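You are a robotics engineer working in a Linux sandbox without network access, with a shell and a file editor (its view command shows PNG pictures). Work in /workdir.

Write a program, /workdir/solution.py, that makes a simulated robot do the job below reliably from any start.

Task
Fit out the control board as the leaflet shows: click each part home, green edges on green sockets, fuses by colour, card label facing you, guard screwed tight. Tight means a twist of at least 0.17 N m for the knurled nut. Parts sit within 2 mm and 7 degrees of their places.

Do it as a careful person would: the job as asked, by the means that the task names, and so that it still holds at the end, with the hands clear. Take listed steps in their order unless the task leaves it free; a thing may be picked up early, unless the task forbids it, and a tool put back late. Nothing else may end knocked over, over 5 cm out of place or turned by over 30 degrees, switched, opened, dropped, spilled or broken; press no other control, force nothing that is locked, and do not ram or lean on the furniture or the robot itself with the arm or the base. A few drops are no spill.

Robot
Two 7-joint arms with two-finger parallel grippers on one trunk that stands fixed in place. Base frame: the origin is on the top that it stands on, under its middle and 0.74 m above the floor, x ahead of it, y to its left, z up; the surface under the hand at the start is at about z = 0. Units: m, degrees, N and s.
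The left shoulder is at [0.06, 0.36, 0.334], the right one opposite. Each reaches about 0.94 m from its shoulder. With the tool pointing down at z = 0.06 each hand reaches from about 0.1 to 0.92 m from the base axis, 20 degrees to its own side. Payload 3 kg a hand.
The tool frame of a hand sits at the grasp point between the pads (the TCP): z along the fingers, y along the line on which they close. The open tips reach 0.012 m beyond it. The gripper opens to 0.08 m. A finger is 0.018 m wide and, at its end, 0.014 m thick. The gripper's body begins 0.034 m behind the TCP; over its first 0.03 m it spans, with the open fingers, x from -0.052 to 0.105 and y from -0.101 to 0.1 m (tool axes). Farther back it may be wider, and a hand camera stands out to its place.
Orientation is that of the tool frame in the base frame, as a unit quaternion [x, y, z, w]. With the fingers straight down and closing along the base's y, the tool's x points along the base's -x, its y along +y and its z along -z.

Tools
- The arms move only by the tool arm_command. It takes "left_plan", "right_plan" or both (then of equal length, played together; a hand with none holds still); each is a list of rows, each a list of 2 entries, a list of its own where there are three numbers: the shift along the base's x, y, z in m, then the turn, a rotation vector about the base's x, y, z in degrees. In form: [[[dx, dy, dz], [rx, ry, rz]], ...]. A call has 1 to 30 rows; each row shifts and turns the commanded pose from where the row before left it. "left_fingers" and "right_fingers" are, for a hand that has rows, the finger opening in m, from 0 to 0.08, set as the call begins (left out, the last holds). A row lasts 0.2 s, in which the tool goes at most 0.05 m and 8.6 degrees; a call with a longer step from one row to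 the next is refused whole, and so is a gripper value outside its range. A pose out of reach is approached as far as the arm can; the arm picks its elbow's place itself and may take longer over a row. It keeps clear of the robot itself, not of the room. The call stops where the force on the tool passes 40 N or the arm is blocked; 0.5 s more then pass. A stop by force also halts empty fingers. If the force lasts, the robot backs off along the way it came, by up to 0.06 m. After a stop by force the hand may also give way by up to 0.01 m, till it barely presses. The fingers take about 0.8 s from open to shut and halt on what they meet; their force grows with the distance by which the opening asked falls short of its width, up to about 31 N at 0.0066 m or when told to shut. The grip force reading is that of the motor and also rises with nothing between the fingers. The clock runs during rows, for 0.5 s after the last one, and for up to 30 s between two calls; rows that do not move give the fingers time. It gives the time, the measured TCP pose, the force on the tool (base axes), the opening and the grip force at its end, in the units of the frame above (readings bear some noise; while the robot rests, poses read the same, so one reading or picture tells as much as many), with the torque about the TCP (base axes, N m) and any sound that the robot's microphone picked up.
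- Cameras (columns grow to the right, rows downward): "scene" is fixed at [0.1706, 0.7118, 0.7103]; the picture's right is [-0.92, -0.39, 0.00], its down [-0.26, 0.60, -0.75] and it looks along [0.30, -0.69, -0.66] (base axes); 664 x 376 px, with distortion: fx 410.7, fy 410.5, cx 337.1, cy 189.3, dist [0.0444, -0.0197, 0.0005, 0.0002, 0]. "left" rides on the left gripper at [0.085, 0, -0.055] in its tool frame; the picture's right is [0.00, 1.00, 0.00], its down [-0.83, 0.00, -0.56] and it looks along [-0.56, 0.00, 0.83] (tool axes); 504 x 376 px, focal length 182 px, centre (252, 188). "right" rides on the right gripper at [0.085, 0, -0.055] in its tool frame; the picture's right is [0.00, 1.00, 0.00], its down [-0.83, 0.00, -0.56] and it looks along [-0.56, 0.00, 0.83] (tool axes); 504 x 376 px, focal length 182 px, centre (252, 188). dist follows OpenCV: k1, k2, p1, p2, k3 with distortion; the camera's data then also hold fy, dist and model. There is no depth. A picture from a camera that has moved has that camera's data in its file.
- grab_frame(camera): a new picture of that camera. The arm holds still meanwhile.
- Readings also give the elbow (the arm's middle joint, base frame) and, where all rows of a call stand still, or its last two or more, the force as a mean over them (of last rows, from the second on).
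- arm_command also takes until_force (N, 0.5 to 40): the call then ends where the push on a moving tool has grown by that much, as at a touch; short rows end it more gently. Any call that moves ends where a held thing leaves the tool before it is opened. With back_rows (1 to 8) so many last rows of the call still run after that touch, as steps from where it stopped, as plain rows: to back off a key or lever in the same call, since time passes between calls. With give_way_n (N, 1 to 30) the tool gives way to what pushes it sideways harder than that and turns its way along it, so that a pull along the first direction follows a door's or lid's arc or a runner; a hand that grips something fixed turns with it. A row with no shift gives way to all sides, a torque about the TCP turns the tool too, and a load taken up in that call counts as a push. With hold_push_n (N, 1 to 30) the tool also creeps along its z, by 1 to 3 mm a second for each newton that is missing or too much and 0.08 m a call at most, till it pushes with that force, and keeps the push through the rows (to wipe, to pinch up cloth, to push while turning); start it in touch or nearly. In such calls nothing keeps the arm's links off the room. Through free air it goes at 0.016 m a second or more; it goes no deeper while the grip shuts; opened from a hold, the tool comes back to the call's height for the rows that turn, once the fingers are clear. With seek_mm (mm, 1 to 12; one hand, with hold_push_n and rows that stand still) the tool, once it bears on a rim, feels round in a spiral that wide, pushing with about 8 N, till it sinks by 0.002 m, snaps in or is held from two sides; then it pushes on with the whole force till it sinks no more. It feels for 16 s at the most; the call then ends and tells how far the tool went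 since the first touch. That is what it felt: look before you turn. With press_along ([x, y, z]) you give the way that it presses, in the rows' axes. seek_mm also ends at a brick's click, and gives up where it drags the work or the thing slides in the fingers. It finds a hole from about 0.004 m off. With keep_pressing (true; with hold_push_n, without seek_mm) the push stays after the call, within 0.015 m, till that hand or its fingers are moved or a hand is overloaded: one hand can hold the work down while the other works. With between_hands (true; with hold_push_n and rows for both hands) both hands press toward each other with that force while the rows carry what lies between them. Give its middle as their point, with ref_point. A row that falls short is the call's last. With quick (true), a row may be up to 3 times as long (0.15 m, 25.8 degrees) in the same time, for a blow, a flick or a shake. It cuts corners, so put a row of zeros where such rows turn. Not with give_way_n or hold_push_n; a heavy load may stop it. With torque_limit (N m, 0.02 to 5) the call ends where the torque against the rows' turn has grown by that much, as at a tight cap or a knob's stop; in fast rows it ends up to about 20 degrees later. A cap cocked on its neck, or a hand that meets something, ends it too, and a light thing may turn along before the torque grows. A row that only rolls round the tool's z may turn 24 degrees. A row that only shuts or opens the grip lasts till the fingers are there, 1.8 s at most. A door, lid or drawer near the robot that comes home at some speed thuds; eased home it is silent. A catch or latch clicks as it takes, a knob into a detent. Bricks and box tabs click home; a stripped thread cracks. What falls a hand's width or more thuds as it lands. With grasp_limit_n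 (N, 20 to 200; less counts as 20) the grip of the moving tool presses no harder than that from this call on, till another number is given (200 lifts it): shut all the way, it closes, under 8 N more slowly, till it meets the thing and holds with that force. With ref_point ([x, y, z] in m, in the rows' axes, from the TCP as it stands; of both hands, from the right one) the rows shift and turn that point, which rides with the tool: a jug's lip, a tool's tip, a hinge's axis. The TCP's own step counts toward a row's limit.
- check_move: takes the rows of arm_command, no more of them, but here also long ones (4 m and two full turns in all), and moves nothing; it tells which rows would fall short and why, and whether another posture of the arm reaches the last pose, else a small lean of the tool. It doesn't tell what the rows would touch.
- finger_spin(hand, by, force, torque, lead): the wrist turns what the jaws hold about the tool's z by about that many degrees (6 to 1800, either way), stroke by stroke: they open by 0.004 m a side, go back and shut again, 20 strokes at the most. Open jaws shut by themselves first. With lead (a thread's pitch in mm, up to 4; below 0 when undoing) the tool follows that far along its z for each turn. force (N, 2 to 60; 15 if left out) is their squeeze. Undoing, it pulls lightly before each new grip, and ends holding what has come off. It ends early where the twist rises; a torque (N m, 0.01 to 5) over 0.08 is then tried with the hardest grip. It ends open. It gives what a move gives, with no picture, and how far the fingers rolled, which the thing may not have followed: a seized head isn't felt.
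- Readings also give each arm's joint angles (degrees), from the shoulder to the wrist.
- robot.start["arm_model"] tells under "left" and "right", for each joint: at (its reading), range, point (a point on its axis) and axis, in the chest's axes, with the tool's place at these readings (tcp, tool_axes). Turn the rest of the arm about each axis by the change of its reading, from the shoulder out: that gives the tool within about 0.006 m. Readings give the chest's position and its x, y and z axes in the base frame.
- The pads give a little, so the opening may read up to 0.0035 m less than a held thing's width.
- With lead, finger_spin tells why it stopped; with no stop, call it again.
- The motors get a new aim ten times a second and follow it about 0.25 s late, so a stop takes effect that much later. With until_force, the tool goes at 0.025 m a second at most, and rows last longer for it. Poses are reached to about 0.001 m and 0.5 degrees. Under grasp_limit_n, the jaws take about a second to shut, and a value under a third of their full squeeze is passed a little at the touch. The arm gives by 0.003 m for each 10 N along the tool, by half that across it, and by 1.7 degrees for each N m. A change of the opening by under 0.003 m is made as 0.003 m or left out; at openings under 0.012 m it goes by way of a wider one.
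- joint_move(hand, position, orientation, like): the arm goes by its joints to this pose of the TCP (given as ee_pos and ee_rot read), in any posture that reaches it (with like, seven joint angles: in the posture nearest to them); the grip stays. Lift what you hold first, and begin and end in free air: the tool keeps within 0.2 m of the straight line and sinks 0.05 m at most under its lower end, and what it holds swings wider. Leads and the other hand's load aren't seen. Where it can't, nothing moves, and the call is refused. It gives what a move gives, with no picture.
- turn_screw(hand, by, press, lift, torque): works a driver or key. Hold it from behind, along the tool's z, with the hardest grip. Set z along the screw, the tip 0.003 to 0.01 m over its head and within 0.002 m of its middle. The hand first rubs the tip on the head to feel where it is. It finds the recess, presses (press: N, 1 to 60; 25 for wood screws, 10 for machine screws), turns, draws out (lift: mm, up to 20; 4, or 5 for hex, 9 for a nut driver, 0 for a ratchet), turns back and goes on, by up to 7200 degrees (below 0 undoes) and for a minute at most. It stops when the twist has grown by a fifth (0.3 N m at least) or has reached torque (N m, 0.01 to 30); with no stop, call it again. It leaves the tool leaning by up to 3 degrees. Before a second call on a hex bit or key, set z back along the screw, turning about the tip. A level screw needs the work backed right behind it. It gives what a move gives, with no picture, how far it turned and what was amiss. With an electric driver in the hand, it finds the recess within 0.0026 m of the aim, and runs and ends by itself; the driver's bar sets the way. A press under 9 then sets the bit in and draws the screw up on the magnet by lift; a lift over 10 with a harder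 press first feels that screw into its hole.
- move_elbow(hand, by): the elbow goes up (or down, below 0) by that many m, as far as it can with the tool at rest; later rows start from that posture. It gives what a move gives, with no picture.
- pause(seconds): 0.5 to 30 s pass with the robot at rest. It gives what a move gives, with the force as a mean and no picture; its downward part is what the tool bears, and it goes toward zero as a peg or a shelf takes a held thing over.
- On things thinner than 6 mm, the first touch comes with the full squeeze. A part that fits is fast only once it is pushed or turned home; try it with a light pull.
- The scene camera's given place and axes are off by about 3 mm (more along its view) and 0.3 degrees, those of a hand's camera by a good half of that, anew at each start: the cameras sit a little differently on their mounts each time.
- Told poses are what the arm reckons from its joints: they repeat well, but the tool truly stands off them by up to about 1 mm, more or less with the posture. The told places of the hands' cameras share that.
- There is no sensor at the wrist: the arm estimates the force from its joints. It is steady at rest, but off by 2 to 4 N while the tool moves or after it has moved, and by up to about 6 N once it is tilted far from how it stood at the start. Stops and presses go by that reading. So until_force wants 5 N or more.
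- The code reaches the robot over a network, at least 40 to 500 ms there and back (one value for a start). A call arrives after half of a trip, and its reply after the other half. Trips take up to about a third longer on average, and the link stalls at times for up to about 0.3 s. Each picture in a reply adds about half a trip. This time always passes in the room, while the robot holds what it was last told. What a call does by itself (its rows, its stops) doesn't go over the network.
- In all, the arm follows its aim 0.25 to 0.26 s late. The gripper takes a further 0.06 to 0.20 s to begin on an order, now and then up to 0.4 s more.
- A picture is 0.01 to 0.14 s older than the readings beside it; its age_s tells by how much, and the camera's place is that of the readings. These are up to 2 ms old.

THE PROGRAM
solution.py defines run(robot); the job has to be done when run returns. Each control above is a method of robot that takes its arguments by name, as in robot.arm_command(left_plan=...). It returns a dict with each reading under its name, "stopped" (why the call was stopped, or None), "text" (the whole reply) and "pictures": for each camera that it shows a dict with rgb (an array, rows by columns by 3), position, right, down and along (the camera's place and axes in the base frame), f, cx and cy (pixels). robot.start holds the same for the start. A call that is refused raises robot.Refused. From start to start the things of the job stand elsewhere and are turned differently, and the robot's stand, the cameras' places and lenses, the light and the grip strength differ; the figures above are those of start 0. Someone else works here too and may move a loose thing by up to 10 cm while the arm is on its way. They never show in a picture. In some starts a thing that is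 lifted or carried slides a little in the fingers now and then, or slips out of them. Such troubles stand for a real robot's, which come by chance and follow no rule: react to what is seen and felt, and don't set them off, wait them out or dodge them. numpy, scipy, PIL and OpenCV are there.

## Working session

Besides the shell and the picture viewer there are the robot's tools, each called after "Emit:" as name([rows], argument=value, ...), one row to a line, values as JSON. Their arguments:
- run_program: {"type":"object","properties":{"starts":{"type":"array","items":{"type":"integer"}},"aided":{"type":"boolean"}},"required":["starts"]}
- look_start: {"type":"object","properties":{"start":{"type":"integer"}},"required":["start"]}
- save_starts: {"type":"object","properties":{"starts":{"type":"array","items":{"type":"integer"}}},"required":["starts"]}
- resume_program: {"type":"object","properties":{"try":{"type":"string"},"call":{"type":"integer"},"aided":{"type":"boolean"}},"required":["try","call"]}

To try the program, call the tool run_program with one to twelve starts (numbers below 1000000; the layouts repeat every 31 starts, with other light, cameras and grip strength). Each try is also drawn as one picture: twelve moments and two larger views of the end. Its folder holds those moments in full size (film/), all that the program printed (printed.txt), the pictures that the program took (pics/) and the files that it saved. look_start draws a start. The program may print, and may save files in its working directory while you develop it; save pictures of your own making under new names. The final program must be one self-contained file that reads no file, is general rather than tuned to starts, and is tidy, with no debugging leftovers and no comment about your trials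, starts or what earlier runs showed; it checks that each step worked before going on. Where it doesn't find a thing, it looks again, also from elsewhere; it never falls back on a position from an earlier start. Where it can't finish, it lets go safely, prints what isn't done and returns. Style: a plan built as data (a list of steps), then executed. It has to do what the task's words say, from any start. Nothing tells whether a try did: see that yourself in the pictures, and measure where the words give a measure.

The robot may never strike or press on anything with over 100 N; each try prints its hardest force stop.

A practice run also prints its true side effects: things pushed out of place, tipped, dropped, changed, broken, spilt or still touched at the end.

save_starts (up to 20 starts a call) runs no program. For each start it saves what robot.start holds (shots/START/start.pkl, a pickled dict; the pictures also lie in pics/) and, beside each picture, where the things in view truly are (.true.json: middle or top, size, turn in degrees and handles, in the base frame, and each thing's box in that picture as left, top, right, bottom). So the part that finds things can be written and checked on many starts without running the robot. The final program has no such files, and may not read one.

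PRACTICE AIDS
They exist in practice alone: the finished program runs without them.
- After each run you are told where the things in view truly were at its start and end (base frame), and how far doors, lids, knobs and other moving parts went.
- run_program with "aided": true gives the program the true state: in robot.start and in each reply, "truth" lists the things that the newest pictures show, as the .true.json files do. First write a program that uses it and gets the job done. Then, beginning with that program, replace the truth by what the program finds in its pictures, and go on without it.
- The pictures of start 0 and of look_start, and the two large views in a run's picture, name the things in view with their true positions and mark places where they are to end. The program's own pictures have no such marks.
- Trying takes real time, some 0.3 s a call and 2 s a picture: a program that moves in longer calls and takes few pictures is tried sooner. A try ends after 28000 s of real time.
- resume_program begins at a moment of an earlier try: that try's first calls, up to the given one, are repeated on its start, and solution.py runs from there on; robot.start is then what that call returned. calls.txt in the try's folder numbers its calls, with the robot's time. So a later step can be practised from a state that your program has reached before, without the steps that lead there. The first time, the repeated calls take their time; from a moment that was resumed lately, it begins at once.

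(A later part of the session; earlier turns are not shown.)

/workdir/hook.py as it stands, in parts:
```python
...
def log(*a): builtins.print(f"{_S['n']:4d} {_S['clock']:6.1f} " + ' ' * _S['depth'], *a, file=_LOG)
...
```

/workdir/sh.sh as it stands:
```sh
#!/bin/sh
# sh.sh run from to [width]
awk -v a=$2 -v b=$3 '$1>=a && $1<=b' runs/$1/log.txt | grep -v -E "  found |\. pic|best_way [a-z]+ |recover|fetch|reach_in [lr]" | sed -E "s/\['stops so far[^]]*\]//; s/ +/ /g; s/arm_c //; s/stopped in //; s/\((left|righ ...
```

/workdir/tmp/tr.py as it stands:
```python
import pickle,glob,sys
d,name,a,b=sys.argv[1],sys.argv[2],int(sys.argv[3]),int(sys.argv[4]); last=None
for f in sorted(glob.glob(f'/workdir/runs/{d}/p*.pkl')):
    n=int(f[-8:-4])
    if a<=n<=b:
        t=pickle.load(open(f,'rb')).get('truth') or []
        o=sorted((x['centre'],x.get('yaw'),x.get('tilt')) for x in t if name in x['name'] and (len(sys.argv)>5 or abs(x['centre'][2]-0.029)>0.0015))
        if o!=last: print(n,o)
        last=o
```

Emit:
run_program(starts=[248,249,250,251,254,255,256,260,262,265,270,278], aided=true)

```text
start 248: the program ran to its end; ended at 2211 s after 1278 calls; force stops 4, the hardest at 41 N; side effects: none; picture: runs/039_start248/film.png
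truly, at the start (base frame, m): driver guard middle [0.534, -0.148, 0.005], turned 5.0 degrees; stepper driver middle [0.401, 0.289, 0.008], turned -91.0 degrees; stepper driver middle [0.383, 0.353, 0.008], turned 113.0 degrees; stepper driver middle [0.43, 0.171, 0.008], turned 175.0 degrees; stepper driver middle [0.236, 0.236, 0.008], turned -89.0 degrees; stepper driver middle [0.323, 0.319, 0.008], turned 119.0 degrees; fuse middle [0.355, -0.09, 0.002], turned -111.0 degrees; fuse middle [0.307, -0.068, 0.002], turned -103.0 degrees; wireless module middle [0.442, 0.042, 0.007], turned 81.0 degrees; knurled nut middle [0.344, -0.144, 0.007], turned -158.0 degrees; knurled nut middle [0.417, -0.062, 0.007], turned 137.0 degrees; leaflet middle [0.607, 0.19, 0.133], turned -99.0 degrees; slot rack middle [0.237, -0.12, 0.009], turned -80.0 degrees
truly, at the end (base frame, m): driver guard middle [0.534, -0.149, 0.005], turned 5.0 degrees; stepper driver middle [0.343, 0.09, 0.029], turned -90.0 degrees; stepper driver middle [0.343, 0.062, 0.029], turned -90.0 degrees; stepper driver middle [0.343, 0.034, 0.029], turned -90.0 degrees; stepper driver middle [0.343, 0.118, 0.029], turned -90.0 degrees; fuse middle [0.285, 0.128, 0.026], turned 90.0 degrees; wireless module middle [0.285, 0.082, 0.023], turned -90.0 degrees; memory card middle [0.339, -0.079, 0.016], turned 147.0 degrees; knurled nut middle [0.344, -0.144, 0.007], turned -158.0 degrees; knurled nut middle [0.417, -0.062, 0.007], turned 137.0 degrees; ring gear middle [0.185, -0.8, 0.008], turned -90.0 degrees; cross brace middle [0.35, -0.755, 0.005], turned -82.0 degrees; sun gear middle [0.35, -0.865, 0.034], turned -80.0 degrees; gearbox base middle [0.25, -1.025, 0.034], turned -90.0 degrees
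28 driver E1: the stepper driver is no longer where it was
107 driver E1: the stepper driver slipped (forced)
539 wireless module: the wireless module slipped (forced)
650 memory card: the memory card slipped (forced)
803 memory card: the memory card does not click home
885 memory card: the memory card does not click home
962 memory card: the memory card does not click home
1034 memory card: the memory card does not click home
1108 memory card: the memory card does not click home
1192 memory card: the memory card does not click home
1266 memory card: the memory card does not click home
1278 Not done: memory card, guard, right nut, left nut

start 249: the program ran to its end; ended at 1246 s after 689 calls; force stops 0; side effects: none; picture: runs/039_start249/film.png
truly, at the start (base frame, m): driver guard middle [0.407, -0.123, 0.005], turned -94.0 degrees; stepper driver middle [0.452, 0.224, 0.008], turned -50.0 degrees; stepper driver middle [0.206, 0.206, 0.008], turned 50.0 degrees; stepper driver middle [0.4, 0.266, 0.008], turned 110.0 degrees; stepper driver middle [0.32, 0.337, 0.008], turned 133.0 degrees; stepper driver middle [0.18, 0.119, 0.008], turned -61.0 degrees; fuse middle [0.247, -0.049, 0.002], turned 7.0 degrees; fuse middle [0.311, -0.134, 0.002], turned -124.0 degrees; wireless module middle [0.161, 0.255, 0.007], turned 9.0 degrees; knurled nut middle [0.433, 0.11, 0.007], turned -69.0 degrees; knurled nut middle [0.179, 0.072, 0.007], turned 102.0 degrees; leaflet middle [0.595, 0.065, 0.133], turned -87.0 degrees
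truly, at the end (base frame, m): 
181 driver Z: the stepper driver slipped (forced)
306 driver Y: the stepper driver slipped (forced)
421 driver X: no stepper driver is found within reach
463 driver X: no stepper driver is found within reach
500 driver X: no stepper driver is found within reach
538 driver X: no stepper driver is found within reach
576 driver X: no stepper driver is found within reach
614 driver X: no stepper driver is found within reach
651 driver X: no stepper driver is found within reach
689 driver X: no stepper driver is found within reach
689 Not done: driver X, blue fuse, yellow fuse, wireless module, memory card, guard, right nut, left nut

start 250: the program ran to its end; ended at 2384 s after 1348 calls; force stops 0; side effects: none; picture: runs/039_start250/film.png
truly, at the start (base frame, m): driver guard middle [0.509, -0.313, 0.005], turned -173.0 degrees; stepper driver middle [0.248, 0.232, 0.008], turned -112.0 degrees; stepper driver middle [0.13, -0.122, 0.008], turned -101.0 degrees; stepper driver middle [0.238, 0.29, 0.008], turned 33.0 degrees; stepper driver middle [0.458, 0.268, 0.008], turned 16.0 degrees; stepper driver middle [0.149, 0.214, 0.008], turned -139.0 degrees; fuse middle [0.368, -0.259, 0.002], turned -117.0 degrees; fuse middle [0.323, -0.207, 0.002], turned 125.0 degrees; wireless module middle [0.427, 0.214, 0.007], turned 22.0 degrees; memory card middle [0.276, -0.321, 0.021], turned -89.0 degrees; knurled nut middle [0.05, -0.167, 0.007], turned -49.0 degrees; knurled nut middle [0.226, -0.175, 0.007], turned 178.0 degrees; leaflet middle [0.639, 0.06, 0.133], turned -99.0 degrees; slot rack middle [0.276, -0.271, 0.009], turned -89.0 degrees
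truly, at the end (base frame, m): driver guard middle [0.509, -0.313, 0.005], turned -173.0 degrees; stepper driver middle [0.343, -0.038, 0.029], turned -90.0 degrees; stepper driver middle [0.343, 0.046, 0.029], turned -90.0 degrees; stepper driver middle [0.343, 0.018, 0.029], turned -90.0 degrees; stepper driver middle [0.343, -0.066, 0.029], turned -90.0 degrees; stepper driver middle [0.343, -0.01, 0.029], turned -90.0 degrees; fuse middle [0.285, 0.062, 0.026], turned 90.0 degrees; fuse middle [0.285, 0.028, 0.026], turned -90.0 degrees; wireless module middle [0.285, -0.018, 0.023], turned -90.0 degrees; memory card middle [0.312, 0.011, 0.015], turned 168.0 degrees; knurled nut middle [0.05, -0.167, 0.007], turned -49.0 degrees; knurled nut middle [0.226, -0.175, 0.007], turned 178.0 degrees; clamp knob middle [0.32, 0.568, 0.099], turned -90.0 degrees; gear guard middle [0.32, 0.589, 0.088], turned -90.0 degrees; new gear middle [0.32, 0.568, 0.072], turned -82.0 degrees; scrap tray middle [0.33, 0.78, 0.014], turned -90.0 degrees
84 driver E0: the stepper driver slipped (forced)
218 driver Z: the stepper driver slipped (forced)
274 driver Z: the stepper driver slipped out of the left hand
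345 driver Z: the stepper driver slipped out of the right hand
540 driver X: no stepper driver is found within reach
665 blue fuse: the blue fuse slipped (forced)
812 yellow fuse: the yellow fuse slipped (forced)
860 yellow fuse: no yellow fuse is found within reach
911 yellow fuse: the right hand did not get hold of the yellow fuse
1065 memory card: the right hand did not get hold of the memory card
1123 memory card: the memory card slipped (forced)
1163 memory card: no memory card is found within reach
1200 memory card: no memory card is found within reach
1237 memory card: no memory card is found within reach
1274 memory card: no memory card is found within reach
1311 memory card: no memory card is found within reach
1348 memory card: no memory card is found within reach
1348 Not done: memory card, guard, right nut, left nut

start 251: the program ran to its end; ended at 1376 s after 663 calls; force stops 0; side effects: none; picture: runs/039_start251/film.png
truly, at the start (base frame, m): driver guard middle [0.362, -0.188, 0.005], turned -92.0 degrees; stepper driver middle [0.153, 0.245, 0.008], turned -171.0 degrees; stepper driver middle [0.326, 0.292, 0.008], turned 125.0 degrees; stepper driver middle [0.262, 0.272, 0.008], turned 98.0 degrees; stepper driver middle [0.217, 0.072, 0.008], turned 180.0 degrees; stepper driver middle [0.443, -0.082, 0.008], turned -120.0 degrees; fuse middle [0.292, -0.213, 0.002], turned 150.0 degrees; fuse middle [0.151, 0.026, 0.002], turned -131.0 degrees; wireless module middle [0.183, 0.157, 0.007], turned -81.0 degrees; memory card middle [0.231, -0.263, 0.021], turned -91.0 degrees; knurled nut middle [0.458, 0.082, 0.007], turned 129.0 degrees; knurled nut middle [0.236, -0.102, 0.007], turned 94.0 degrees;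 leaflet middle [0.629, -0.02, 0.133], turned -85.0 degrees; slot rack middle [0.232, -0.213, 0.009], turned -91.0 degrees
truly, at the end (base frame, m): driver guard middle [0.362, -0.188, 0.005], turned -92.0 degrees; stepper driver middle [0.343, 0.012, 0.029], turned -90.0 degrees; stepper driver middle [0.343, -0.016, 0.029], turned -90.0 degrees; fuse middle [0.292, -0.213, 0.002], turned 150.0 degrees; fuse middle [0.151, 0.026, 0.002], turned -131.0 degrees; wireless module middle [0.183, 0.157, 0.007], turned -81.0 degrees; memory card middle [0.231, -0.263, 0.021], turned -91.0 degrees; knurled nut middle [0.236, -0.102, 0.007], turned 94.0 degrees; ring gear middle [0.185, -0.85, 0.008], turned -90.0 degrees; cross brace middle [0.35, -0.805, 0.005], turned -82.0 degrees; sun gear middle [0.35, -0.915, 0.034], turned -80.0 degrees; cracked gear middle [0.3, 0.48, 0.012], turned -90.0 degrees
213 driver Y: the stepper driver slipped out of the left hand
398 driver X: the stepper driver slipped (forced)
440 driver X: no stepper driver is found within reach
477 driver X: no stepper driver is found within reach
515 driver X: no stepper driver is found within reach
552 driver X: no stepper driver is found within reach
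589 driver X: no stepper driver is found within reach
626 driver X: no stepper driver is found within reach
663 driver X: no stepper driver is found within reach
663 Not done: driver X, blue fuse, yellow fuse, wireless module, memory card, guard, right nut, left nut

start 254: the program ran to its end; ended at 1503 s after 871 calls; force stops 0; side effects: none; picture: runs/039_start254/film.png
truly, at the start (base frame, m): driver guard middle [0.323, -0.165, 0.005], turned -15.0 degrees; stepper driver middle [0.368, 0.432, 0.008], turned 96.0 degrees; stepper driver middle [0.238, 0.498, 0.008], turned -55.0 degrees; stepper driver middle [0.304, -0.001, 0.008], turned -148.0 degrees; stepper driver middle [0.42, 0.448, 0.008], turned -74.0 degrees; stepper driver middle [0.195, 0.201, 0.008], turned 140.0 degrees; fuse middle [0.434, 0.052, 0.002], turned -16.0 degrees; fuse middle [0.366, 0.034, 0.002], turned -82.0 degrees; wireless module middle [0.393, 0.325, 0.007], turned 75.0 degrees; memory card middle [0.133, 0.019, 0.021], turned -116.0 degrees; knurled nut middle [0.42, 0.256, 0.007], turned 126.0 degrees; knurled nut middle [0.334, -0.083, 0.007], turned 69.0 degrees; leaflet middle [0.601, 0.2, 0.133], turned -88.0 degrees
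truly, at the end (base frame, m): stepper driver middle [0.343, 0.19, 0.029], turned -90.0 degrees; stepper driver middle [0.343, 0.218, 0.029], turned -90.0 degrees; stepper driver middle [0.343, 0.134, 0.029], turned -90.0 degrees; stepper driver middle [0.343, 0.162, 0.029], turned -90.0 degrees; stepper driver middle [0.343, 0.246, 0.029], turned -91.0 degrees; fuse middle [0.285, 0.262, 0.026], turned -90.0 degrees; fuse middle [0.285, 0.228, 0.026], turned 90.0 degrees; wireless module middle [0.285, 0.182, 0.024], turned -90.0 degrees; memory card middle [0.296, 0.142, 0.024], turned -79.0 degrees; knurled nut middle [0.42, 0.256, 0.007], turned 126.0 degrees; knurled nut middle [0.334, -0.083, 0.007], turned 69.0 degrees; ring gear middle [0.185, -0.7, 0.008], turned -90.0 degrees; sun gear middle [0.35, -0.765, 0.034], turned -80.0 degrees; cross brace middle [0.35, -0.655, 0.005], turned -82.0 degrees; gearbox base middle [0.25, -0.925, 0.034], turned -90.0 degrees
334 blue fuse: the blue fuse slipped (forced)
388 blue fuse: the blue fuse slipped out of the right hand
600 memory card: the memory card slipped (forced)
643 memory card: no memory card is found within reach
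681 memory card: no memory card is found within reach
719 memory card: no memory card is found within reach
757 memory card: no memory card is found within reach
795 memory card: no memory card is found within reach
833 memory card: no memory card is found within reach
871 memory card: no memory card is found within reach
871 Not done: memory card, guard, right nut, left nut

start 255: the program ran to its end; ended at 1713 s after 885 calls; force stops 3, the hardest at 62 N; side effects: none; picture: runs/039_start255/film.png
truly, at the start (base frame, m): driver guard middle [0.391, -0.214, 0.005], turned 102.0 degrees; stepper driver middle [0.112, 0.073, 0.008], turned -83.0 degrees; stepper driver middle [0.146, 0.133, 0.008], turned -71.0 degrees; stepper driver middle [0.378, 0.17, 0.008], turned 118.0 degrees; stepper driver middle [0.328, 0.347, 0.008], turned -126.0 degrees; stepper driver middle [0.211, 0.454, 0.008], turned 149.0 degrees; fuse middle [0.144, 0.0, 0.002], turned 66.0 degrees; fuse middle [0.315, -0.043, 0.002], turned 163.0 degrees; wireless module middle [0.403, 0.401, 0.007], turned -40.0 degrees; memory card middle [0.231, -0.185, 0.021], turned -86.0 degrees; knurled nut middle [0.113, 0.234, 0.007], turned -114.0 degrees; knurled nut middle [0.414, 0.228, 0.007], turned 13.0 degrees; leaflet middle [0.56, 0.101, 0.133], turned -90.0 degrees
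truly, at the end (base frame, m): driver guard middle [0.391, -0.214, 0.005], turned 102.0 degrees; stepper driver middle [0.293, 0.168, 0.029], turned -90.0 degrees; stepper driver middle [0.293, 0.112, 0.029], turned -90.0 degrees; stepper driver middle [0.293, 0.084, 0.029], turned -90.0 degrees; stepper driver middle [0.293, 0.14, 0.029], turned -90.0 degrees; stepper driver middle [0.293, 0.196, 0.029], turned -90.0 degrees; fuse middle [0.235, 0.213, 0.026], turned 90.0 degrees; fuse middle [0.235, 0.178, 0.026], turned -90.0 degrees; wireless module middle [0.23, 0.147, 0.021], turned -87.0 degrees; memory card middle [0.231, -0.185, 0.021], turned -86.0 degrees; knurled nut middle [0.113, 0.234, 0.007], turned -114.0 degrees; knurled nut middle [0.414, 0.228, 0.007], turned 13.0 degrees; clamp knob middle [0.27, 0.718, 0.099], turned -90.0 degrees; gear guard middle [0.27, 0.739, 0.088], turned -90.0 degrees; new gear middle [0.27, 0.718, 0.072], turned -82.0 degrees; cross brace middle [0.3, -0.705, 0.005], turned -82.0 degrees
203 driver Y: the stepper driver slipped (forced)
468 yellow fuse: the yellow fuse slipped (forced)
622 wireless module: the left hand does not get to [0.23 0.13 0.06]
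654 wireless module: the wireless module slipped (forced)
697 wireless module: no wireless module is found within reach
735 wireless module: no wireless module is found within reach
773 wireless module: no wireless module is found within reach
811 wireless module: no wireless module is found within reach
848 wireless module: no wireless module is found within reach
885 wireless module: no wireless module is found within reach
885 Not done: wireless module, memory card, guard, right nut, left nut

start 256: the program ran to its end; ended at 922 s after 489 calls; force stops 0; side effects: none; picture: runs/039_start256/film.png
truly, at the start (base frame, m): driver guard middle [0.388, -0.133, 0.005], turned -80.0 degrees; stepper driver middle [0.438, 0.277, 0.008], turned -25.0 degrees; stepper driver middle [0.449, 0.113, 0.008], turned -8.0 degrees; stepper driver middle [0.166, 0.26, 0.008], turned 109.0 degrees; stepper driver middle [0.275, 0.278, 0.008], turned 18.0 degrees; stepper driver middle [0.191, 0.147, 0.008], turned 122.0 degrees; fuse middle [0.205, -0.024, 0.002], turned 133.0 degrees; fuse middle [0.134, 0.014, 0.002], turned 79.0 degrees; wireless module middle [0.197, 0.069, 0.007], turned -150.0 degrees; memory card middle [0.262, -0.244, 0.021], turned -80.0 degrees; knurled nut middle [0.125, 0.171, 0.007], turned 123.0 degrees; knurled nut middle [0.482, 0.054, 0.007], turned -55.0 degrees; leaflet middle [0.635, 0.094, 0.133], turned -87.0 degrees; slot rack middle [0.253, -0.195, 0.009], turned -80.0 degrees
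truly, at the end (base frame, m): driver guard middle [0.388, -0.133, 0.005], turned -80.0 degrees; stepper driver middle [0.343, 0.034, 0.029], turned -90.0 degrees; stepper driver middle [0.343, 0.062, 0.029], turned -90.0 degrees; stepper driver middle [0.166, 0.26, 0.008], turned 109.0 degrees; stepper driver middle [0.343, 0.09, 0.029], turned -90.0 degrees; stepper driver middle [0.336, 0.113, 0.026], turned -90.0 degrees; fuse middle [0.205, -0.024, 0.002], turned 133.0 degrees; fuse middle [0.134, 0.014, 0.002], turned 79.0 degrees; wireless module middle [0.197, 0.069, 0.007], turned -150.0 degrees; memory card middle [0.262, -0.244, 0.021], turned -80.0 degrees; knurled nut middle [0.125, 0.171, 0.007], turned 123.0 degrees; knurled nut middle [0.482, 0.054, 0.007], turned -55.0 degrees; ring gear middle [0.185, -0.8, 0.008], turned -90.0 degrees; cross brace middle [0.35, -0.755, 0.005], turned -82.0 degrees; sun gear middle [0.35, -0.865, 0.034], turned -80.0 degrees; cracked gear middle [0.3, 0.53, 0.012], turned -90.0 degrees
225 driver Y: the stepper driver slipped (forced)
267 driver Y: no stepper driver is found within reach
304 driver Y: no stepper driver is found within reach
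341 driver Y: no stepper driver is found within reach
378 driver Y: no stepper driver is found within reach
415 driver Y: no stepper driver is found within reach
452 driver Y: no stepper driver is found within reach
489 driver Y: no stepper driver is found within reach
489 Not done: driver Y, driver X, blue fuse, yellow fuse, wireless module, memory card, guard, right nut, left nut

start 260: the program ran to its end; ended at 955 s after 491 calls; force stops 6, the hardest at 78 N; side effects: none; picture: runs/039_start260/film.png
truly, at the start (base frame, m): driver guard middle [0.411, -0.235, 0.005], turned 127.0 degrees; stepper driver middle [0.184, -0.027, 0.008], turned 132.0 degrees; stepper driver middle [0.397, 0.113, 0.008], turned 17.0 degrees; stepper driver middle [0.374, 0.406, 0.008], turned -32.0 degrees; stepper driver middle [0.183, 0.4, 0.008], turned 12.0 degrees; fuse middle [0.179, -0.191, 0.002], turned 132.0 degrees; fuse middle [0.305, -0.17, 0.002], turned -168.0 degrees; wireless module middle [0.348, 0.29, 0.007], turned 119.0 degrees; memory card middle [0.242, -0.176, 0.021], turned -87.0 degrees; knurled nut middle [0.374, -0.057, 0.007], turned -141.0 degrees; knurled nut middle [0.196, 0.064, 0.007], turned -78.0 degrees; leaflet middle [0.595, 0.124, 0.133], turned -72.0 degrees
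truly, at the end (base frame, m): driver guard middle [0.411, -0.235, 0.005], turned 127.0 degrees; stepper driver middle [0.353, 0.042, 0.026], turned -90.0 degrees; stepper driver middle [0.397, 0.113, 0.008], turned 17.0 degrees; stepper driver middle [0.441, -0.1, 0.012], turned 25.0 degrees; fuse middle [0.179, -0.191, 0.002], turned 132.0 degrees; fuse middle [0.305, -0.17, 0.002], turned -168.0 degrees; wireless module middle [0.348, 0.29, 0.007], turned 119.0 degrees; memory card middle [0.242, -0.176, 0.021], turned -87.0 degrees; knurled nut middle [0.374, -0.057, 0.007], turned -141.0 degrees; clamp knob middle [0.32, 0.668, 0.099], turned -90.0 degrees; gear guard middle [0.32, 0.689, 0.088], turned -90.0 degrees; new gear middle [0.32, 0.668, 0.072], turned -82.0 degrees; ring gear middle [0.185, -0.8, 0.008], turned -90.0 degrees; cross brace middle [0.35, -0.755, 0.005], turned -82.0 degrees; sun gear middle [0.35, -0.865, 0.034], turned -80.0 degrees; cracked gear middle [0.3, 0.53, 0.012], turned -90.0 degrees
52 driver E1: the stepper driver slipped out of the left hand
94 driver E1: no stepper driver is found within reach
131 driver E1: no stepper driver is found within reach
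168 driver E1: no stepper driver is found within reach
295 driver E1: the stepper driver does not click home
375 driver E1: the stepper driver does not click home
464 driver E1: the stepper driver does not click home
488 driver E1: the right hand did not get hold of the stepper driver
491 Not done: driver E1, driver E0, driver Z, driver Y, driver X, blue fuse, yellow fuse, wireless module, memory card, guard, right nut, left nut

start 262: the program ran to its end; ended at 2012 s after 1295 calls; force stops 1, the hardest at 55 N; side effects: none; picture: runs/039_start262/film.png
truly, at the start (base frame, m): driver guard middle [0.457, -0.175, 0.005], turned -22.0 degrees; stepper driver middle [0.227, 0.359, 0.008], turned 42.0 degrees; stepper driver middle [0.274, 0.32, 0.008], turned -88.0 degrees; stepper driver middle [0.151, 0.173, 0.008], turned -102.0 degrees; stepper driver middle [0.393, 0.305, 0.008], turned -20.0 degrees; fuse middle [0.264, -0.11, 0.002], turned -85.0 degrees; fuse middle [0.329, -0.055, 0.002], turned 3.0 degrees; wireless module middle [0.428, 0.437, 0.007], turned 4.0 degrees; memory card middle [0.262, -0.18, 0.021], turned -67.0 degrees; knurled nut middle [0.21, 0.111, 0.007], turned 91.0 degrees; knurled nut middle [0.118, 0.031, 0.007], turned -127.0 degrees; leaflet middle [0.546, 0.155, 0.133], turned -90.0 degrees
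truly, at the end (base frame, m): driver guard middle [0.457, -0.175, 0.005], turned -22.0 degrees; stepper driver middle [0.343, 0.14, 0.029], turned -90.0 degrees; stepper driver middle [0.343, 0.112, 0.029], turned -90.0 degrees; stepper driver middle [0.343, 0.084, 0.029], turned -90.0 degrees; stepper driver middle [0.343, 0.196, 0.029], turned -90.0 degrees; stepper driver middle [0.343, 0.168, 0.029], turned -90.0 degrees; fuse middle [0.285, 0.213, 0.026], turned 90.0 degrees; fuse middle [0.285, 0.178, 0.026], turned 90.0 degrees; wireless module middle [0.285, 0.132, 0.024], turned -90.0 degrees; memory card middle [0.361, -0.017, 0.016], turned -119.0 degrees; knurled nut middle [0.21, 0.111, 0.007], turned 91.0 degrees; knurled nut middle [0.118, 0.031, 0.007], turned -127.0 degrees; gear guard middle [0.32, 0.739, 0.088], turned -90.0 degrees; new gear middle [0.32, 0.718, 0.072], turned -82.0 degrees; ring gear middle [0.185, -0.75, 0.008], turned -90.0 degrees; cross brace middle [0.35, -0.705, 0.005], turned -82.0 degrees
105 driver E0: the stepper driver slipped out of the left hand
269 driver Y: the stepper driver slipped out of the right hand
619 memory card: the memory card slipped (forced)
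755 memory card: the memory card does not click home
840 memory card: the memory card does not click home
921 memory card: the memory card does not click home
1009 memory card: the memory card does not click home
1098 memory card: the memory card does not click home
1189 memory card: the memory card does not click home
1280 memory card: the memory card does not click home
1295 Not done: memory card, guard, right nut, left nut

start 265: the program ran to its end; ended at 1665 s after 874 calls; force stops 0; side effects: none; picture: runs/039_start265/film.png
truly, at the start (base frame, m): driver guard middle [0.326, -0.243, 0.005], turned -93.0 degrees; stepper driver middle [0.187, -0.115, 0.008], turned -14.0 degrees; stepper driver middle [0.149, 0.076, 0.008], turned 81.0 degrees; stepper driver middle [0.412, 0.063, 0.008], turned 4.0 degrees; stepper driver middle [0.396, 0.238, 0.008], turned -156.0 degrees; stepper driver middle [0.344, 0.219, 0.008], turned -72.0 degrees; fuse middle [0.149, -0.16, 0.002], turned -17.0 degrees; fuse middle [0.16, -0.023, 0.002], turned 142.0 degrees; wireless module middle [0.095, 0.099, 0.007], turned 159.0 degrees; knurled nut middle [0.27, 0.199, 0.007], turned -110.0 degrees; knurled nut middle [0.403, -0.24, 0.007], turned -11.0 degrees; leaflet middle [0.583, 0.094, 0.133], turned -88.0 degrees
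truly, at the end (base frame, m): driver guard middle [0.293, 0.04, 0.051], turned -90.0 degrees; stepper driver middle [0.293, 0.012, 0.029], turned -90.0 degrees; stepper driver middle [0.293, 0.096, 0.029], turned -90.0 degrees; stepper driver middle [0.293, -0.016, 0.029], turned -90.0 degrees; stepper driver middle [0.293, 0.068, 0.029], turned -90.0 degrees; stepper driver middle [0.293, 0.04, 0.029], turned -90.0 degrees; fuse middle [0.235, 0.112, 0.026], turned 90.0 degrees; fuse middle [0.235, 0.078, 0.026], turned -90.0 degrees; wireless module middle [0.235, 0.032, 0.024], turned -90.0 degrees; memory card middle [0.235, -0.022, 0.03], turned -90.0 degrees; knurled nut middle [0.293, 0.125, 0.063], turned -110.0 degrees; knurled nut middle [0.293, -0.045, 0.063], turned -36.0 degrees; clamp knob middle [0.27, 0.618, 0.099], turned -90.0 degrees; gear guard middle [0.27, 0.639, 0.088], turned -90.0 degrees; new gear middle [0.27, 0.618, 0.072], turned -82.0 degrees; cross brace middle [0.3, -0.805, 0.005], turned -82.0 degrees
310 yellow fuse: the yellow fuse slipped (forced)
433 wireless module: the wireless module slipped (forced)
714 left nut: the knurled nut slipped (forced)

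start 270: the program ran to its end; ended at 2346 s after 1338 calls; force stops 2, the hardest at 65 N; side effects: none; picture: runs/039_start270/film.png
truly, at the start (base frame, m): driver guard middle [0.472, -0.062, 0.005], turned -69.0 degrees; stepper driver middle [0.182, 0.32, 0.008], turned 41.0 degrees; stepper driver middle [0.166, 0.226, 0.008], turned 110.0 degrees; stepper driver middle [0.427, 0.187, 0.008], turned -141.0 degrees; stepper driver middle [0.192, 0.133, 0.008], turned 168.0 degrees; stepper driver middle [0.387, 0.433, 0.008], turned -43.0 degrees; fuse middle [0.195, -0.128, 0.002], turned -118.0 degrees; fuse middle [0.314, 0.023, 0.002], turned 51.0 degrees; wireless module middle [0.211, 0.419, 0.007], turned -116.0 degrees; memory card middle [0.257, -0.142, 0.021], turned -91.0 degrees; knurled nut middle [0.081, 0.092, 0.007], turned 132.0 degrees; knurled nut middle [0.495, 0.175, 0.007], turned -88.0 degrees; leaflet middle [0.632, 0.286, 0.133], turned -87.0 degrees
truly, at the end (base frame, m): driver guard middle [0.343, 0.19, 0.051], turned -90.0 degrees; stepper driver middle [0.343, 0.246, 0.029], turned -90.0 degrees; stepper driver middle [0.343, 0.218, 0.029], turned -90.0 degrees; stepper driver middle [0.343, 0.162, 0.029], turned -90.0 degrees; stepper driver middle [0.343, 0.19, 0.029], turned -90.0 degrees; stepper driver middle [0.343, 0.134, 0.029], turned -90.0 degrees; fuse middle [0.285, 0.262, 0.026], turned 90.0 degrees; fuse middle [0.285, 0.228, 0.026], turned 90.0 degrees; wireless module middle [0.285, 0.182, 0.024], turned -90.0 degrees; memory card middle [0.285, 0.128, 0.03], turned -90.0 degrees; knurled nut middle [0.343, 0.275, 0.063], turned -178.0 degrees; knurled nut middle [0.343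, 0.105, 0.063], turned 158.0 degrees; clamp knob middle [0.32, 0.768, 0.099], turned -90.0 degrees; gear guard middle [0.32, 0.789, 0.088], turned -90.0 degrees; new gear middle [0.32, 0.768, 0.072], turned -82.0 degrees; ring gear middle [0.185, -0.7, 0.008], turned -90.0 degrees
141 driver Z: the stepper driver slipped out of the left hand
291 driver X: the stepper driver is no longer where it was
480 yellow fuse: the yellow fuse slipped out of the left hand
584 yellow fuse: the yellow fuse slipped (forced)
783 memory card: the memory card slipped (forced)
938 memory card: the memory card does not click home
941 the memory card slipped out of the right hand
1150 left nut: the knurled nut slipped out of the right hand

start 278: the program ran to its end; ended at 2118 s after 1180 calls; force stops 1, the hardest at 40 N; side effects: none; picture: runs/039_start278/film.png
truly, at the start (base frame, m): driver guard middle [0.329, -0.224, 0.005], turned -105.0 degrees; stepper driver middle [0.434, 0.219, 0.008], turned -58.0 degrees; stepper driver middle [0.283, 0.367, 0.008], turned -64.0 degrees; stepper driver middle [0.148, 0.141, 0.008], turned 175.0 degrees; stepper driver middle [0.379, 0.301, 0.008], turned 174.0 degrees; stepper driver middle [0.224, 0.239, 0.008], turned -112.0 degrees; fuse middle [0.104, -0.112, 0.005], turned -148.0 degrees; fuse middle [0.215, 0.042, 0.002], turned -18.0 degrees; wireless module middle [0.108, 0.237, 0.007], turned 116.0 degrees; knurled nut middle [0.258, -0.077, 0.007], turned 67.0 degrees; knurled nut middle [0.235, -0.281, 0.007], turned 150.0 degrees; leaflet middle [0.609, -0.042, 0.133], turned -86.0 degrees
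truly, at the end (base frame, m): driver guard middle [0.343, 0.09, 0.051], turned -90.0 degrees; stepper driver middle [0.343, 0.146, 0.029], turned -90.0 degrees; stepper driver middle [0.343, 0.118, 0.029], turned -90.0 degrees; stepper driver middle [0.343, 0.09, 0.029], turned -90.0 degrees; stepper driver middle [0.343, 0.034, 0.029], turned -90.0 degrees; stepper driver middle [0.343, 0.062, 0.029], turned -90.0 degrees; fuse middle [0.285, 0.162, 0.026], turned 90.0 degrees; fuse middle [0.285, 0.128, 0.026], turned 90.0 degrees; wireless module middle [0.285, 0.082, 0.023], turned -89.0 degrees; memory card middle [0.285, 0.028, 0.03], turned -90.0 degrees; knurled nut middle [0.343, 0.005, 0.063], turned -42.0 degrees; knurled nut middle [0.343, 0.175, 0.063], turned 119.0 degrees; clamp knob middle [0.32, 0.668, 0.099], turned -90.0 degrees; gear guard middle [0.32, 0.689, 0.088], turned -90.0 degrees; new gear middle [0.32, 0.668, 0.072], turned -82.0 degrees; ring gear middle [0.185, -0.8, 0.008], turned -90.0 degrees
35 driver E1: the stepper driver slipped (forced)
81 driver E1: the stepper driver is no longer where it was
275 driver Z: the stepper driver slipped (forced)
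529 blue fuse: no blue fuse is found within reach
656 yellow fuse: the yellow fuse slipped (forced)
762 wireless module: the wireless module slipped (forced)
1023 left nut: the knurled nut slipped (forced)
```

```bash
cd /workdir && cat > ev.sh <<'E'
#!/bin/sh
# ev.sh run from to kind
awk -v a=$2 -v b=$3 '$1>=a && $1<=b' runs/$1/log.txt | grep -E "PRINT|DROP|best_way =|found .*$4|look_again =|look_at_offer =|TRUTH|  load " | grep -v "s1.00$" | sed -E 's/ +/ /g; s/stepper //g; s/memory //g; s/wireless //; s/ cpu.*//' | cut -d' ' -f2,4- | cut -c1-${5:-170}
E
chmod +x ev.sh; ./ev.sh 039_start260 20 300 driver; ./py tmp/tr.py 039_start260 stepper 50 100 | tail -3;  ./sh.sh 039_start260 49 52
```

```text
22 found driver[375.0 406.7 8.6]h-33 up[ 0.97 0. -0.26] s0.83
22 found driver[184.4 -27.4 7.4]h132 up[ 0.97 0. -0.26] s0.82
22 found driver[183.8 400.6 8.0]h12 up[ 0.97 0. -0.26] s0.75
22 found driver[398.1 112.1 8.1]h18 up[ 0.97 0. -0.26] s0.74
22 found driver[164.1 255.4 8.2]h3 up[ 0.97 0. -0.26] s0.73
22 best_way = Way(88 right driver[184.4 -27.4 7.4]h132 up[ 0.97 0. -0.26] s0.82 w20.4 meet [440.0 -258.7 111.3]y-90 l135,0 aside None)
28 look_again = driver[182.7 -26.7 7.4]h132 up[ 0.97 0. -0.26] s0.87
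28 TRUTH driver [0.184, -0.027, 0.008] 132.0 105 err [-1.3 0.3 -0.6]
36 load [0.6 0.0 -0.0] sw2.7 s0.62
36 TRUTH driver [0.44, -0.25, 0.118] -90.0 48 err [-0.2 -0.6 0.6]
42 look_at_offer = driver[440.3 -250.8 118.9]h-90 up[ 0.74 -0.01 0.67] s0.46
42 TRUTH driver [0.44, -0.25, 0.118] -90.0 48 err [0.3 -0.8 0.9]
52 PRINT driver E1: the driver slipped out of the left hand
94 found driver[374.7 406.1 9.2]h-32 up[ 0.97 0. -0.26] s0.82
94 found driver[183.8 400.6 8.2]h12 up[ 0.97 0. -0.26] s0.77
94 found driver[397.8 112.6 8.4]h18 up[ 0.97 0. -0.26] s0.76
94 found driver[164.1 255.3 8.3]h3 up[ 0.97 0. -0.26] s0.71
94 found driver[351.2 41.9 32.5]h-108 up[-0.04 -1. -0.06] s0.46
94 PRINT driver E1: no driver is found within reach
131 found driver[374.8 406.4 8.9]h-32 up[ 0.97 0. -0.26] s0.83
131 found driver[397.9 112.7 8.4]h17 up[ 0.97 0. -0.26] s0.79
131 found driver[183.6 400.8 8.1]h12 up[ 0.97 0. -0.26] s0.78
131 found driver[163.8 255.2 8.0]h3 up[ 0.97 0. -0.26] s0.71
131 found driver[356.4 40.3 27.6]h-106 up[-0.04 0.01 1. ] s0.60
131 PRINT driver E1: no driver is found within reach
168 found driver[374.7 406.3 8.9]h-32 up[ 0.97 0. -0.26] s0.83
168 found driver[398.0 112.6 8.1]h17 up[ 0.97 0. -0.26] s0.78
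168 found driver[183.6 400.6 7.9]h12 up[ 0.97 0. -0.26] s0.77
168 found driver[163.8 255.0 7.8]h3 up[ 0.97 0. -0.26] s0.71
168 found driver[351.3 42.1 32.0]h-109 up[-0.07 -1. -0.01] s0.44
168 PRINT driver E1: no driver is found within reach
205 found driver[374.7 406.4 9.0]h-32 up[ 0.97 0. -0.26] s0.83
205 found driver[397.9 112.7 8.4]h17 up[ 0.97 0. -0.26] s0.79
205 found driver[183.5 400.9 7.7]h12 up[ 0.97 0. -0.26] s0.77
205 found driver[163.7 255.2 7.9]h3 up[ 0.97 0. -0.26] s0.70
205 best_way = Way(69 left driver[374.7 406.4 9.0]h-32 up[ 0.97 0. -0.26] s0.83 w20.4 meet [440.0 -221.3 111.3]y90 l-135,0 aside None)
210 look_again = driver[374.5 406.3 8.9]h-32 up[ 0.97 0. -0.26] s0.91
210 TRUTH driver [0.374, 0.406, 0.008] -32.0 105 err [0.5 0.3 0.9]
219 load [2.3 -0.1 2.5] sw2.8 s0.50
219 TRUTH driver [0.44, -0.231, 0.116] 90.0 51 err [-0.1 0.6 0.3]
224 look_at_offer = driver[441.0 -231.5 115.8]h90 up[ 0.74 -0. 0.67] s0.37
224 TRUTH driver [0.44, -0.231, 0.116] 90.0 51 err [1.0 -0.5 -0.2]
237 load [1.5 0.0 1.0] sw2.6 s0.58
237 TRUTH driver [0.344, 0.032, 0.054] -90.0 3 err [-0.1 1.1 -0.7]
244 load [-0.3 0.0 -0.3] sw0.7 s0.57
244 TRUTH driver [0.344, 0.033, 0.057] -90.0 4 err [-0.2 2.3 -1.0]
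260 load [0.3 -0.0 -0.8] sw0.5 s0.55
260 TRUTH driver [0.344, 0.032, 0.056] -90.0 2 err [0.2 1.4 -0.9]
267 load [0.2 0.0 -0.6] sw1.4 s0.57
267 TRUTH driver [0.344, 0.032, 0.055] -90.0 1 err [-0.1 2.1 -1.4]
283 load [0.9 0.0 -1.3] sw1.0 s0.54
283 TRUTH driver [0.344, 0.032, 0.056] -90.0 2 err [-0.0 1.5 -0.6]
290 load [0.5 0.0 -1.5] sw-0.3 s0.57
290 TRUTH driver [0.344, 0.033, 0.055] -90.0 2 err [0.2 1.8 -0.3]
295 PRINT driver E1: the driver does not click home
58 [([0.163, 0.255, 0.008], 3.0, 105), ([0.183, 0.4, 0.008], 12.0, 105), ([0.356, 0.04, 0.026], -106.0, 0), ([0.374, 0.406, 0.008], -32.0, 105), ([0.397, 0.113, 0.008], 17.0, 105)]
49 . r joint 0 -> [428.9 -503.5 324.9]y11 l18,-5 F [1.1, 0.0, -1.6] op 0.0319 0.1 
50 . r joint 0 -> [240.0 -710.2 329.4]y-60 l0,-0 F [1.3, -1.5, -0.3] op 0.0319 0.1 
50 go_to = True
50 pass_on = left
50 click_home left driver E1
50 gauge left driver E1
50 aim left driver E1
50 travel left [344.1 34.0 69.0]y-90 l0,-0
50 go_to left .
51 . l joint 0 -> [406.7 -107.1 123.2]y-90 l-23,7 F [0.1, -0.7, -1.4] op 0.0122 26.5 
52 . l joint 0 -> [344.0 34.6 109.1]y-90 l-0,-0 F [-0.1, -1.4, -1.7] op 0.0 19.5 stopped : the held thing left the tool 
52 PRINT driver E1: the driver slipped out of the left hand
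52 travel left [240.0 710.0 330.0]y60 l0,-0
52 go_to left .
```

```bash
cd /workdir && echo 249; ./ev.sh 039_start249 300 465 driver | grep -v -E "load|offer"; ./py tmp/tr.py 039_start249 stepper 300 700 | tail -4; echo 251; ./ev.sh 039_start251 395 480 driver; ./py tmp/tr.py 039_start251 stepper 395 700 | tail -4; echo 256; ./ev.sh 039_start256 222 345 driver;  echo 255; ./ev.sh 039_start255 650 780 module; ./py tmp/tr.py 039_start255 module 650 700 | tail -2; echo 250;  ./ev.sh 039_start250 536 590 driver; ./ev.sh 039_start250 812 960 fuse; ./py tmp/tr.py 039_start250 fuse 812 960 | tail -5
```

```text
249
305 DROP driver
306 PRINT driver Y: the driver slipped (forced)
349 found driver[433.7 222.0 11.0]h25 up[ 0. -0.97 -0.26] s0.83
349 best_way = Way(418 right driver[433.7 222.0 11.0]h25 up[ 0. -0.97 -0.26] s0.83 w18.2 meet None aside [428.5 41.0 13.0]y85 l-7,-75)
356 look_again = driver[433.2 222.4 10.9]h24 up[ 0. -0.97 -0.26] s0.79
371 best_way = Way(71 left driver[440.0 40.0 9.9]h-95 up[ 0. -0.97 -0.26] s1.00 w15.2 meet [439.9 -220.5 112.1]y1 l-132,-1 aside None)
379 look_again = driver[440.9 39.9 9.9]h-86 up[ 0. -0.97 -0.26] s0.77
421 PRINT driver X: no driver is found within reach
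463 PRINT driver X: no driver is found within reach
313 []
251
395 load [1.6 0.2 -0.3] sw2.0 s0.73
395 TRUTH driver [0.343, 0.096, 0.054] -90.0 2 err [-0.1 -1.7 1.1]
397 DROP driver
398 PRINT driver X: the driver slipped (forced)
440 found driver[320.0 89.1 24.5]h172 up[ 0.84 0.01 -0.54] s0.73
440 PRINT driver X: no driver is found within reach
477 found driver[320.1 89.1 24.5]h172 up[ 0.84 0. -0.54] s0.75
477 PRINT driver X: no driver is found within reach
395 [([0.343, 0.096, 0.054], -90.0, 2)]
404 [([0.32, 0.089, 0.024], 172.0, 121)]
256
222 load [-0.2 0.1 -0.7] sw0.9 s0.76
222 TRUTH driver [0.345, 0.118, 0.055] -90.0 0 err [-0.3 1.3 0.7]
224 DROP driver
225 PRINT driver Y: the driver slipped (forced)
267 found driver[167.2 261.5 8.0]h108 up[ 0.97 0. -0.26] s0.84
267 found driver[336.3 113.8 27.3]h-91 up[-0.01 -0.01 1. ] s0.59
267 PRINT driver Y: no driver is found within reach
304 found driver[167.1 261.5 8.1]h109 up[ 0.97 0. -0.26] s0.84
304 found driver[336.4 113.5 27.3]h-90 up[ 0.02 -0.02 1. ] s0.61
304 PRINT driver Y: no driver is found within reach
341 found driver[166.8 261.1 7.7]h109 up[ 0.97 0. -0.26] s0.79
341 found driver[336.3 113.6 26.9]h-89 up[-0. 0.01 1. ] s0.56
341 PRINT driver Y: no driver is found within reach
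255
651 load [0.8 0.2 -0.3] sw0.1 s0.62
651 TRUTH module [0.236, 0.132, 0.049] -90.0 0 err [-1.1 -0.1 0.9]
653 DROP module
654 PRINT module: the wireless module slipped (forced)
697 found module[228.9 147.2 22.0]h-87 up[-0.01 -0. 1. ] s0.72
697 PRINT module: no wireless module is found within reach
735 found module[229.1 147.3 22.1]h-87 up[-0.02 0. 1. ] s0.73
735 PRINT module: no wireless module is found within reach
773 found module[229.0 147.5 22.1]h-87 up[-0.03 -0.01 1. ] s0.71
773 PRINT module: no wireless module is found within reach
651 [([0.236, 0.132, 0.049], -90.0, 0)]
660 [([0.23, 0.147, 0.021], -87.0, 0)]
250
540 PRINT driver X: no driver is found within reach
582 found driver[454.4 9.3 10.9]h167 up[ 0. -0.97 -0.26] s0.64
582 best_way = Way(415 left driver[454.4 9.3 10.9]h167 up[ 0. -0.97 -0.26] s0.64 w18.2 meet None aside [468.8 142.6 13.0]y77 l-17,-73)
588 look_again = driver[454.7 9.5 11.1]h167 up[ 0. -0.97 -0.26] s0.73
588 TRUTH driver [0.454, 0.009, 0.01] 167.0 107 err [0.7 0.5 1.1]
812 PRINT yellow fuse: the yellow fuse slipped (forced)
854 found yellow fuse[318.3 30.9 18.1]h-95 up[0.13 0.98 0.15] s0.66
854 best_way = Way(539 right yellow fuse[318.3 30.9 18.1]h-95 up[0.13 0.98 0.15] s0.66 w19.6 meet None aside [448.8 83.8 2.2]y106 l-40,90)
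860 look_again = yellow fuse[318.3 32.0 16.2]h-96 up[-0.03 1. 0.07] s0.61
860 TRUTH fuse [0.318, 0.031, 0.016] 85.0 87 err [0.3 1.0 0.2]
860 PRINT yellow fuse: no yellow fuse is found within reach
901 found yellow fuse[318.5 31.0 18.0]h-96 up[0.13 0.99 0.1 ] s0.63
901 best_way = Way(557 right yellow fuse[318.5 31.0 18.0]h-96 up[0.13 0.99 0.1 ] s0.63 w19.5 meet None aside [445.7 87.8 2.5]y136 l-77,57)
907 look_again = yellow fuse[318.5 31.0 18.0]h-93 up[0.13 0.99 0.1 ] s0.75
907 TRUTH fuse [0.318, 0.031, 0.016] 85.0 87 err [0.5 -0.0 2.0]
911 PRINT yellow fuse: the right hand did not get hold of the yellow fuse
952 found yellow fuse[318.2 30.7 18.1]h-95 up[0.08 1. 0.06] s0.62
952 best_way = Way(529 right yellow fuse[318.2 30.7 18.1]h-95 up[0.08 1. 0.06] s0.62 w19.4 meet None aside [445.6 87.9 2.3]y140 l-76,54)
958 look_again = yellow fuse[318.2 32.4 15.6]h-95 up[-0.01 1. 0. ] s0.67
958 TRUTH fuse [0.318, 0.031, 0.016] 85.0 87 err [0.2 1.4 -0.4]
818 [([0.285, 0.062, 0.026], 90.0, 0), ([0.318, 0.031, 0.016], 85.0, 87)]
```

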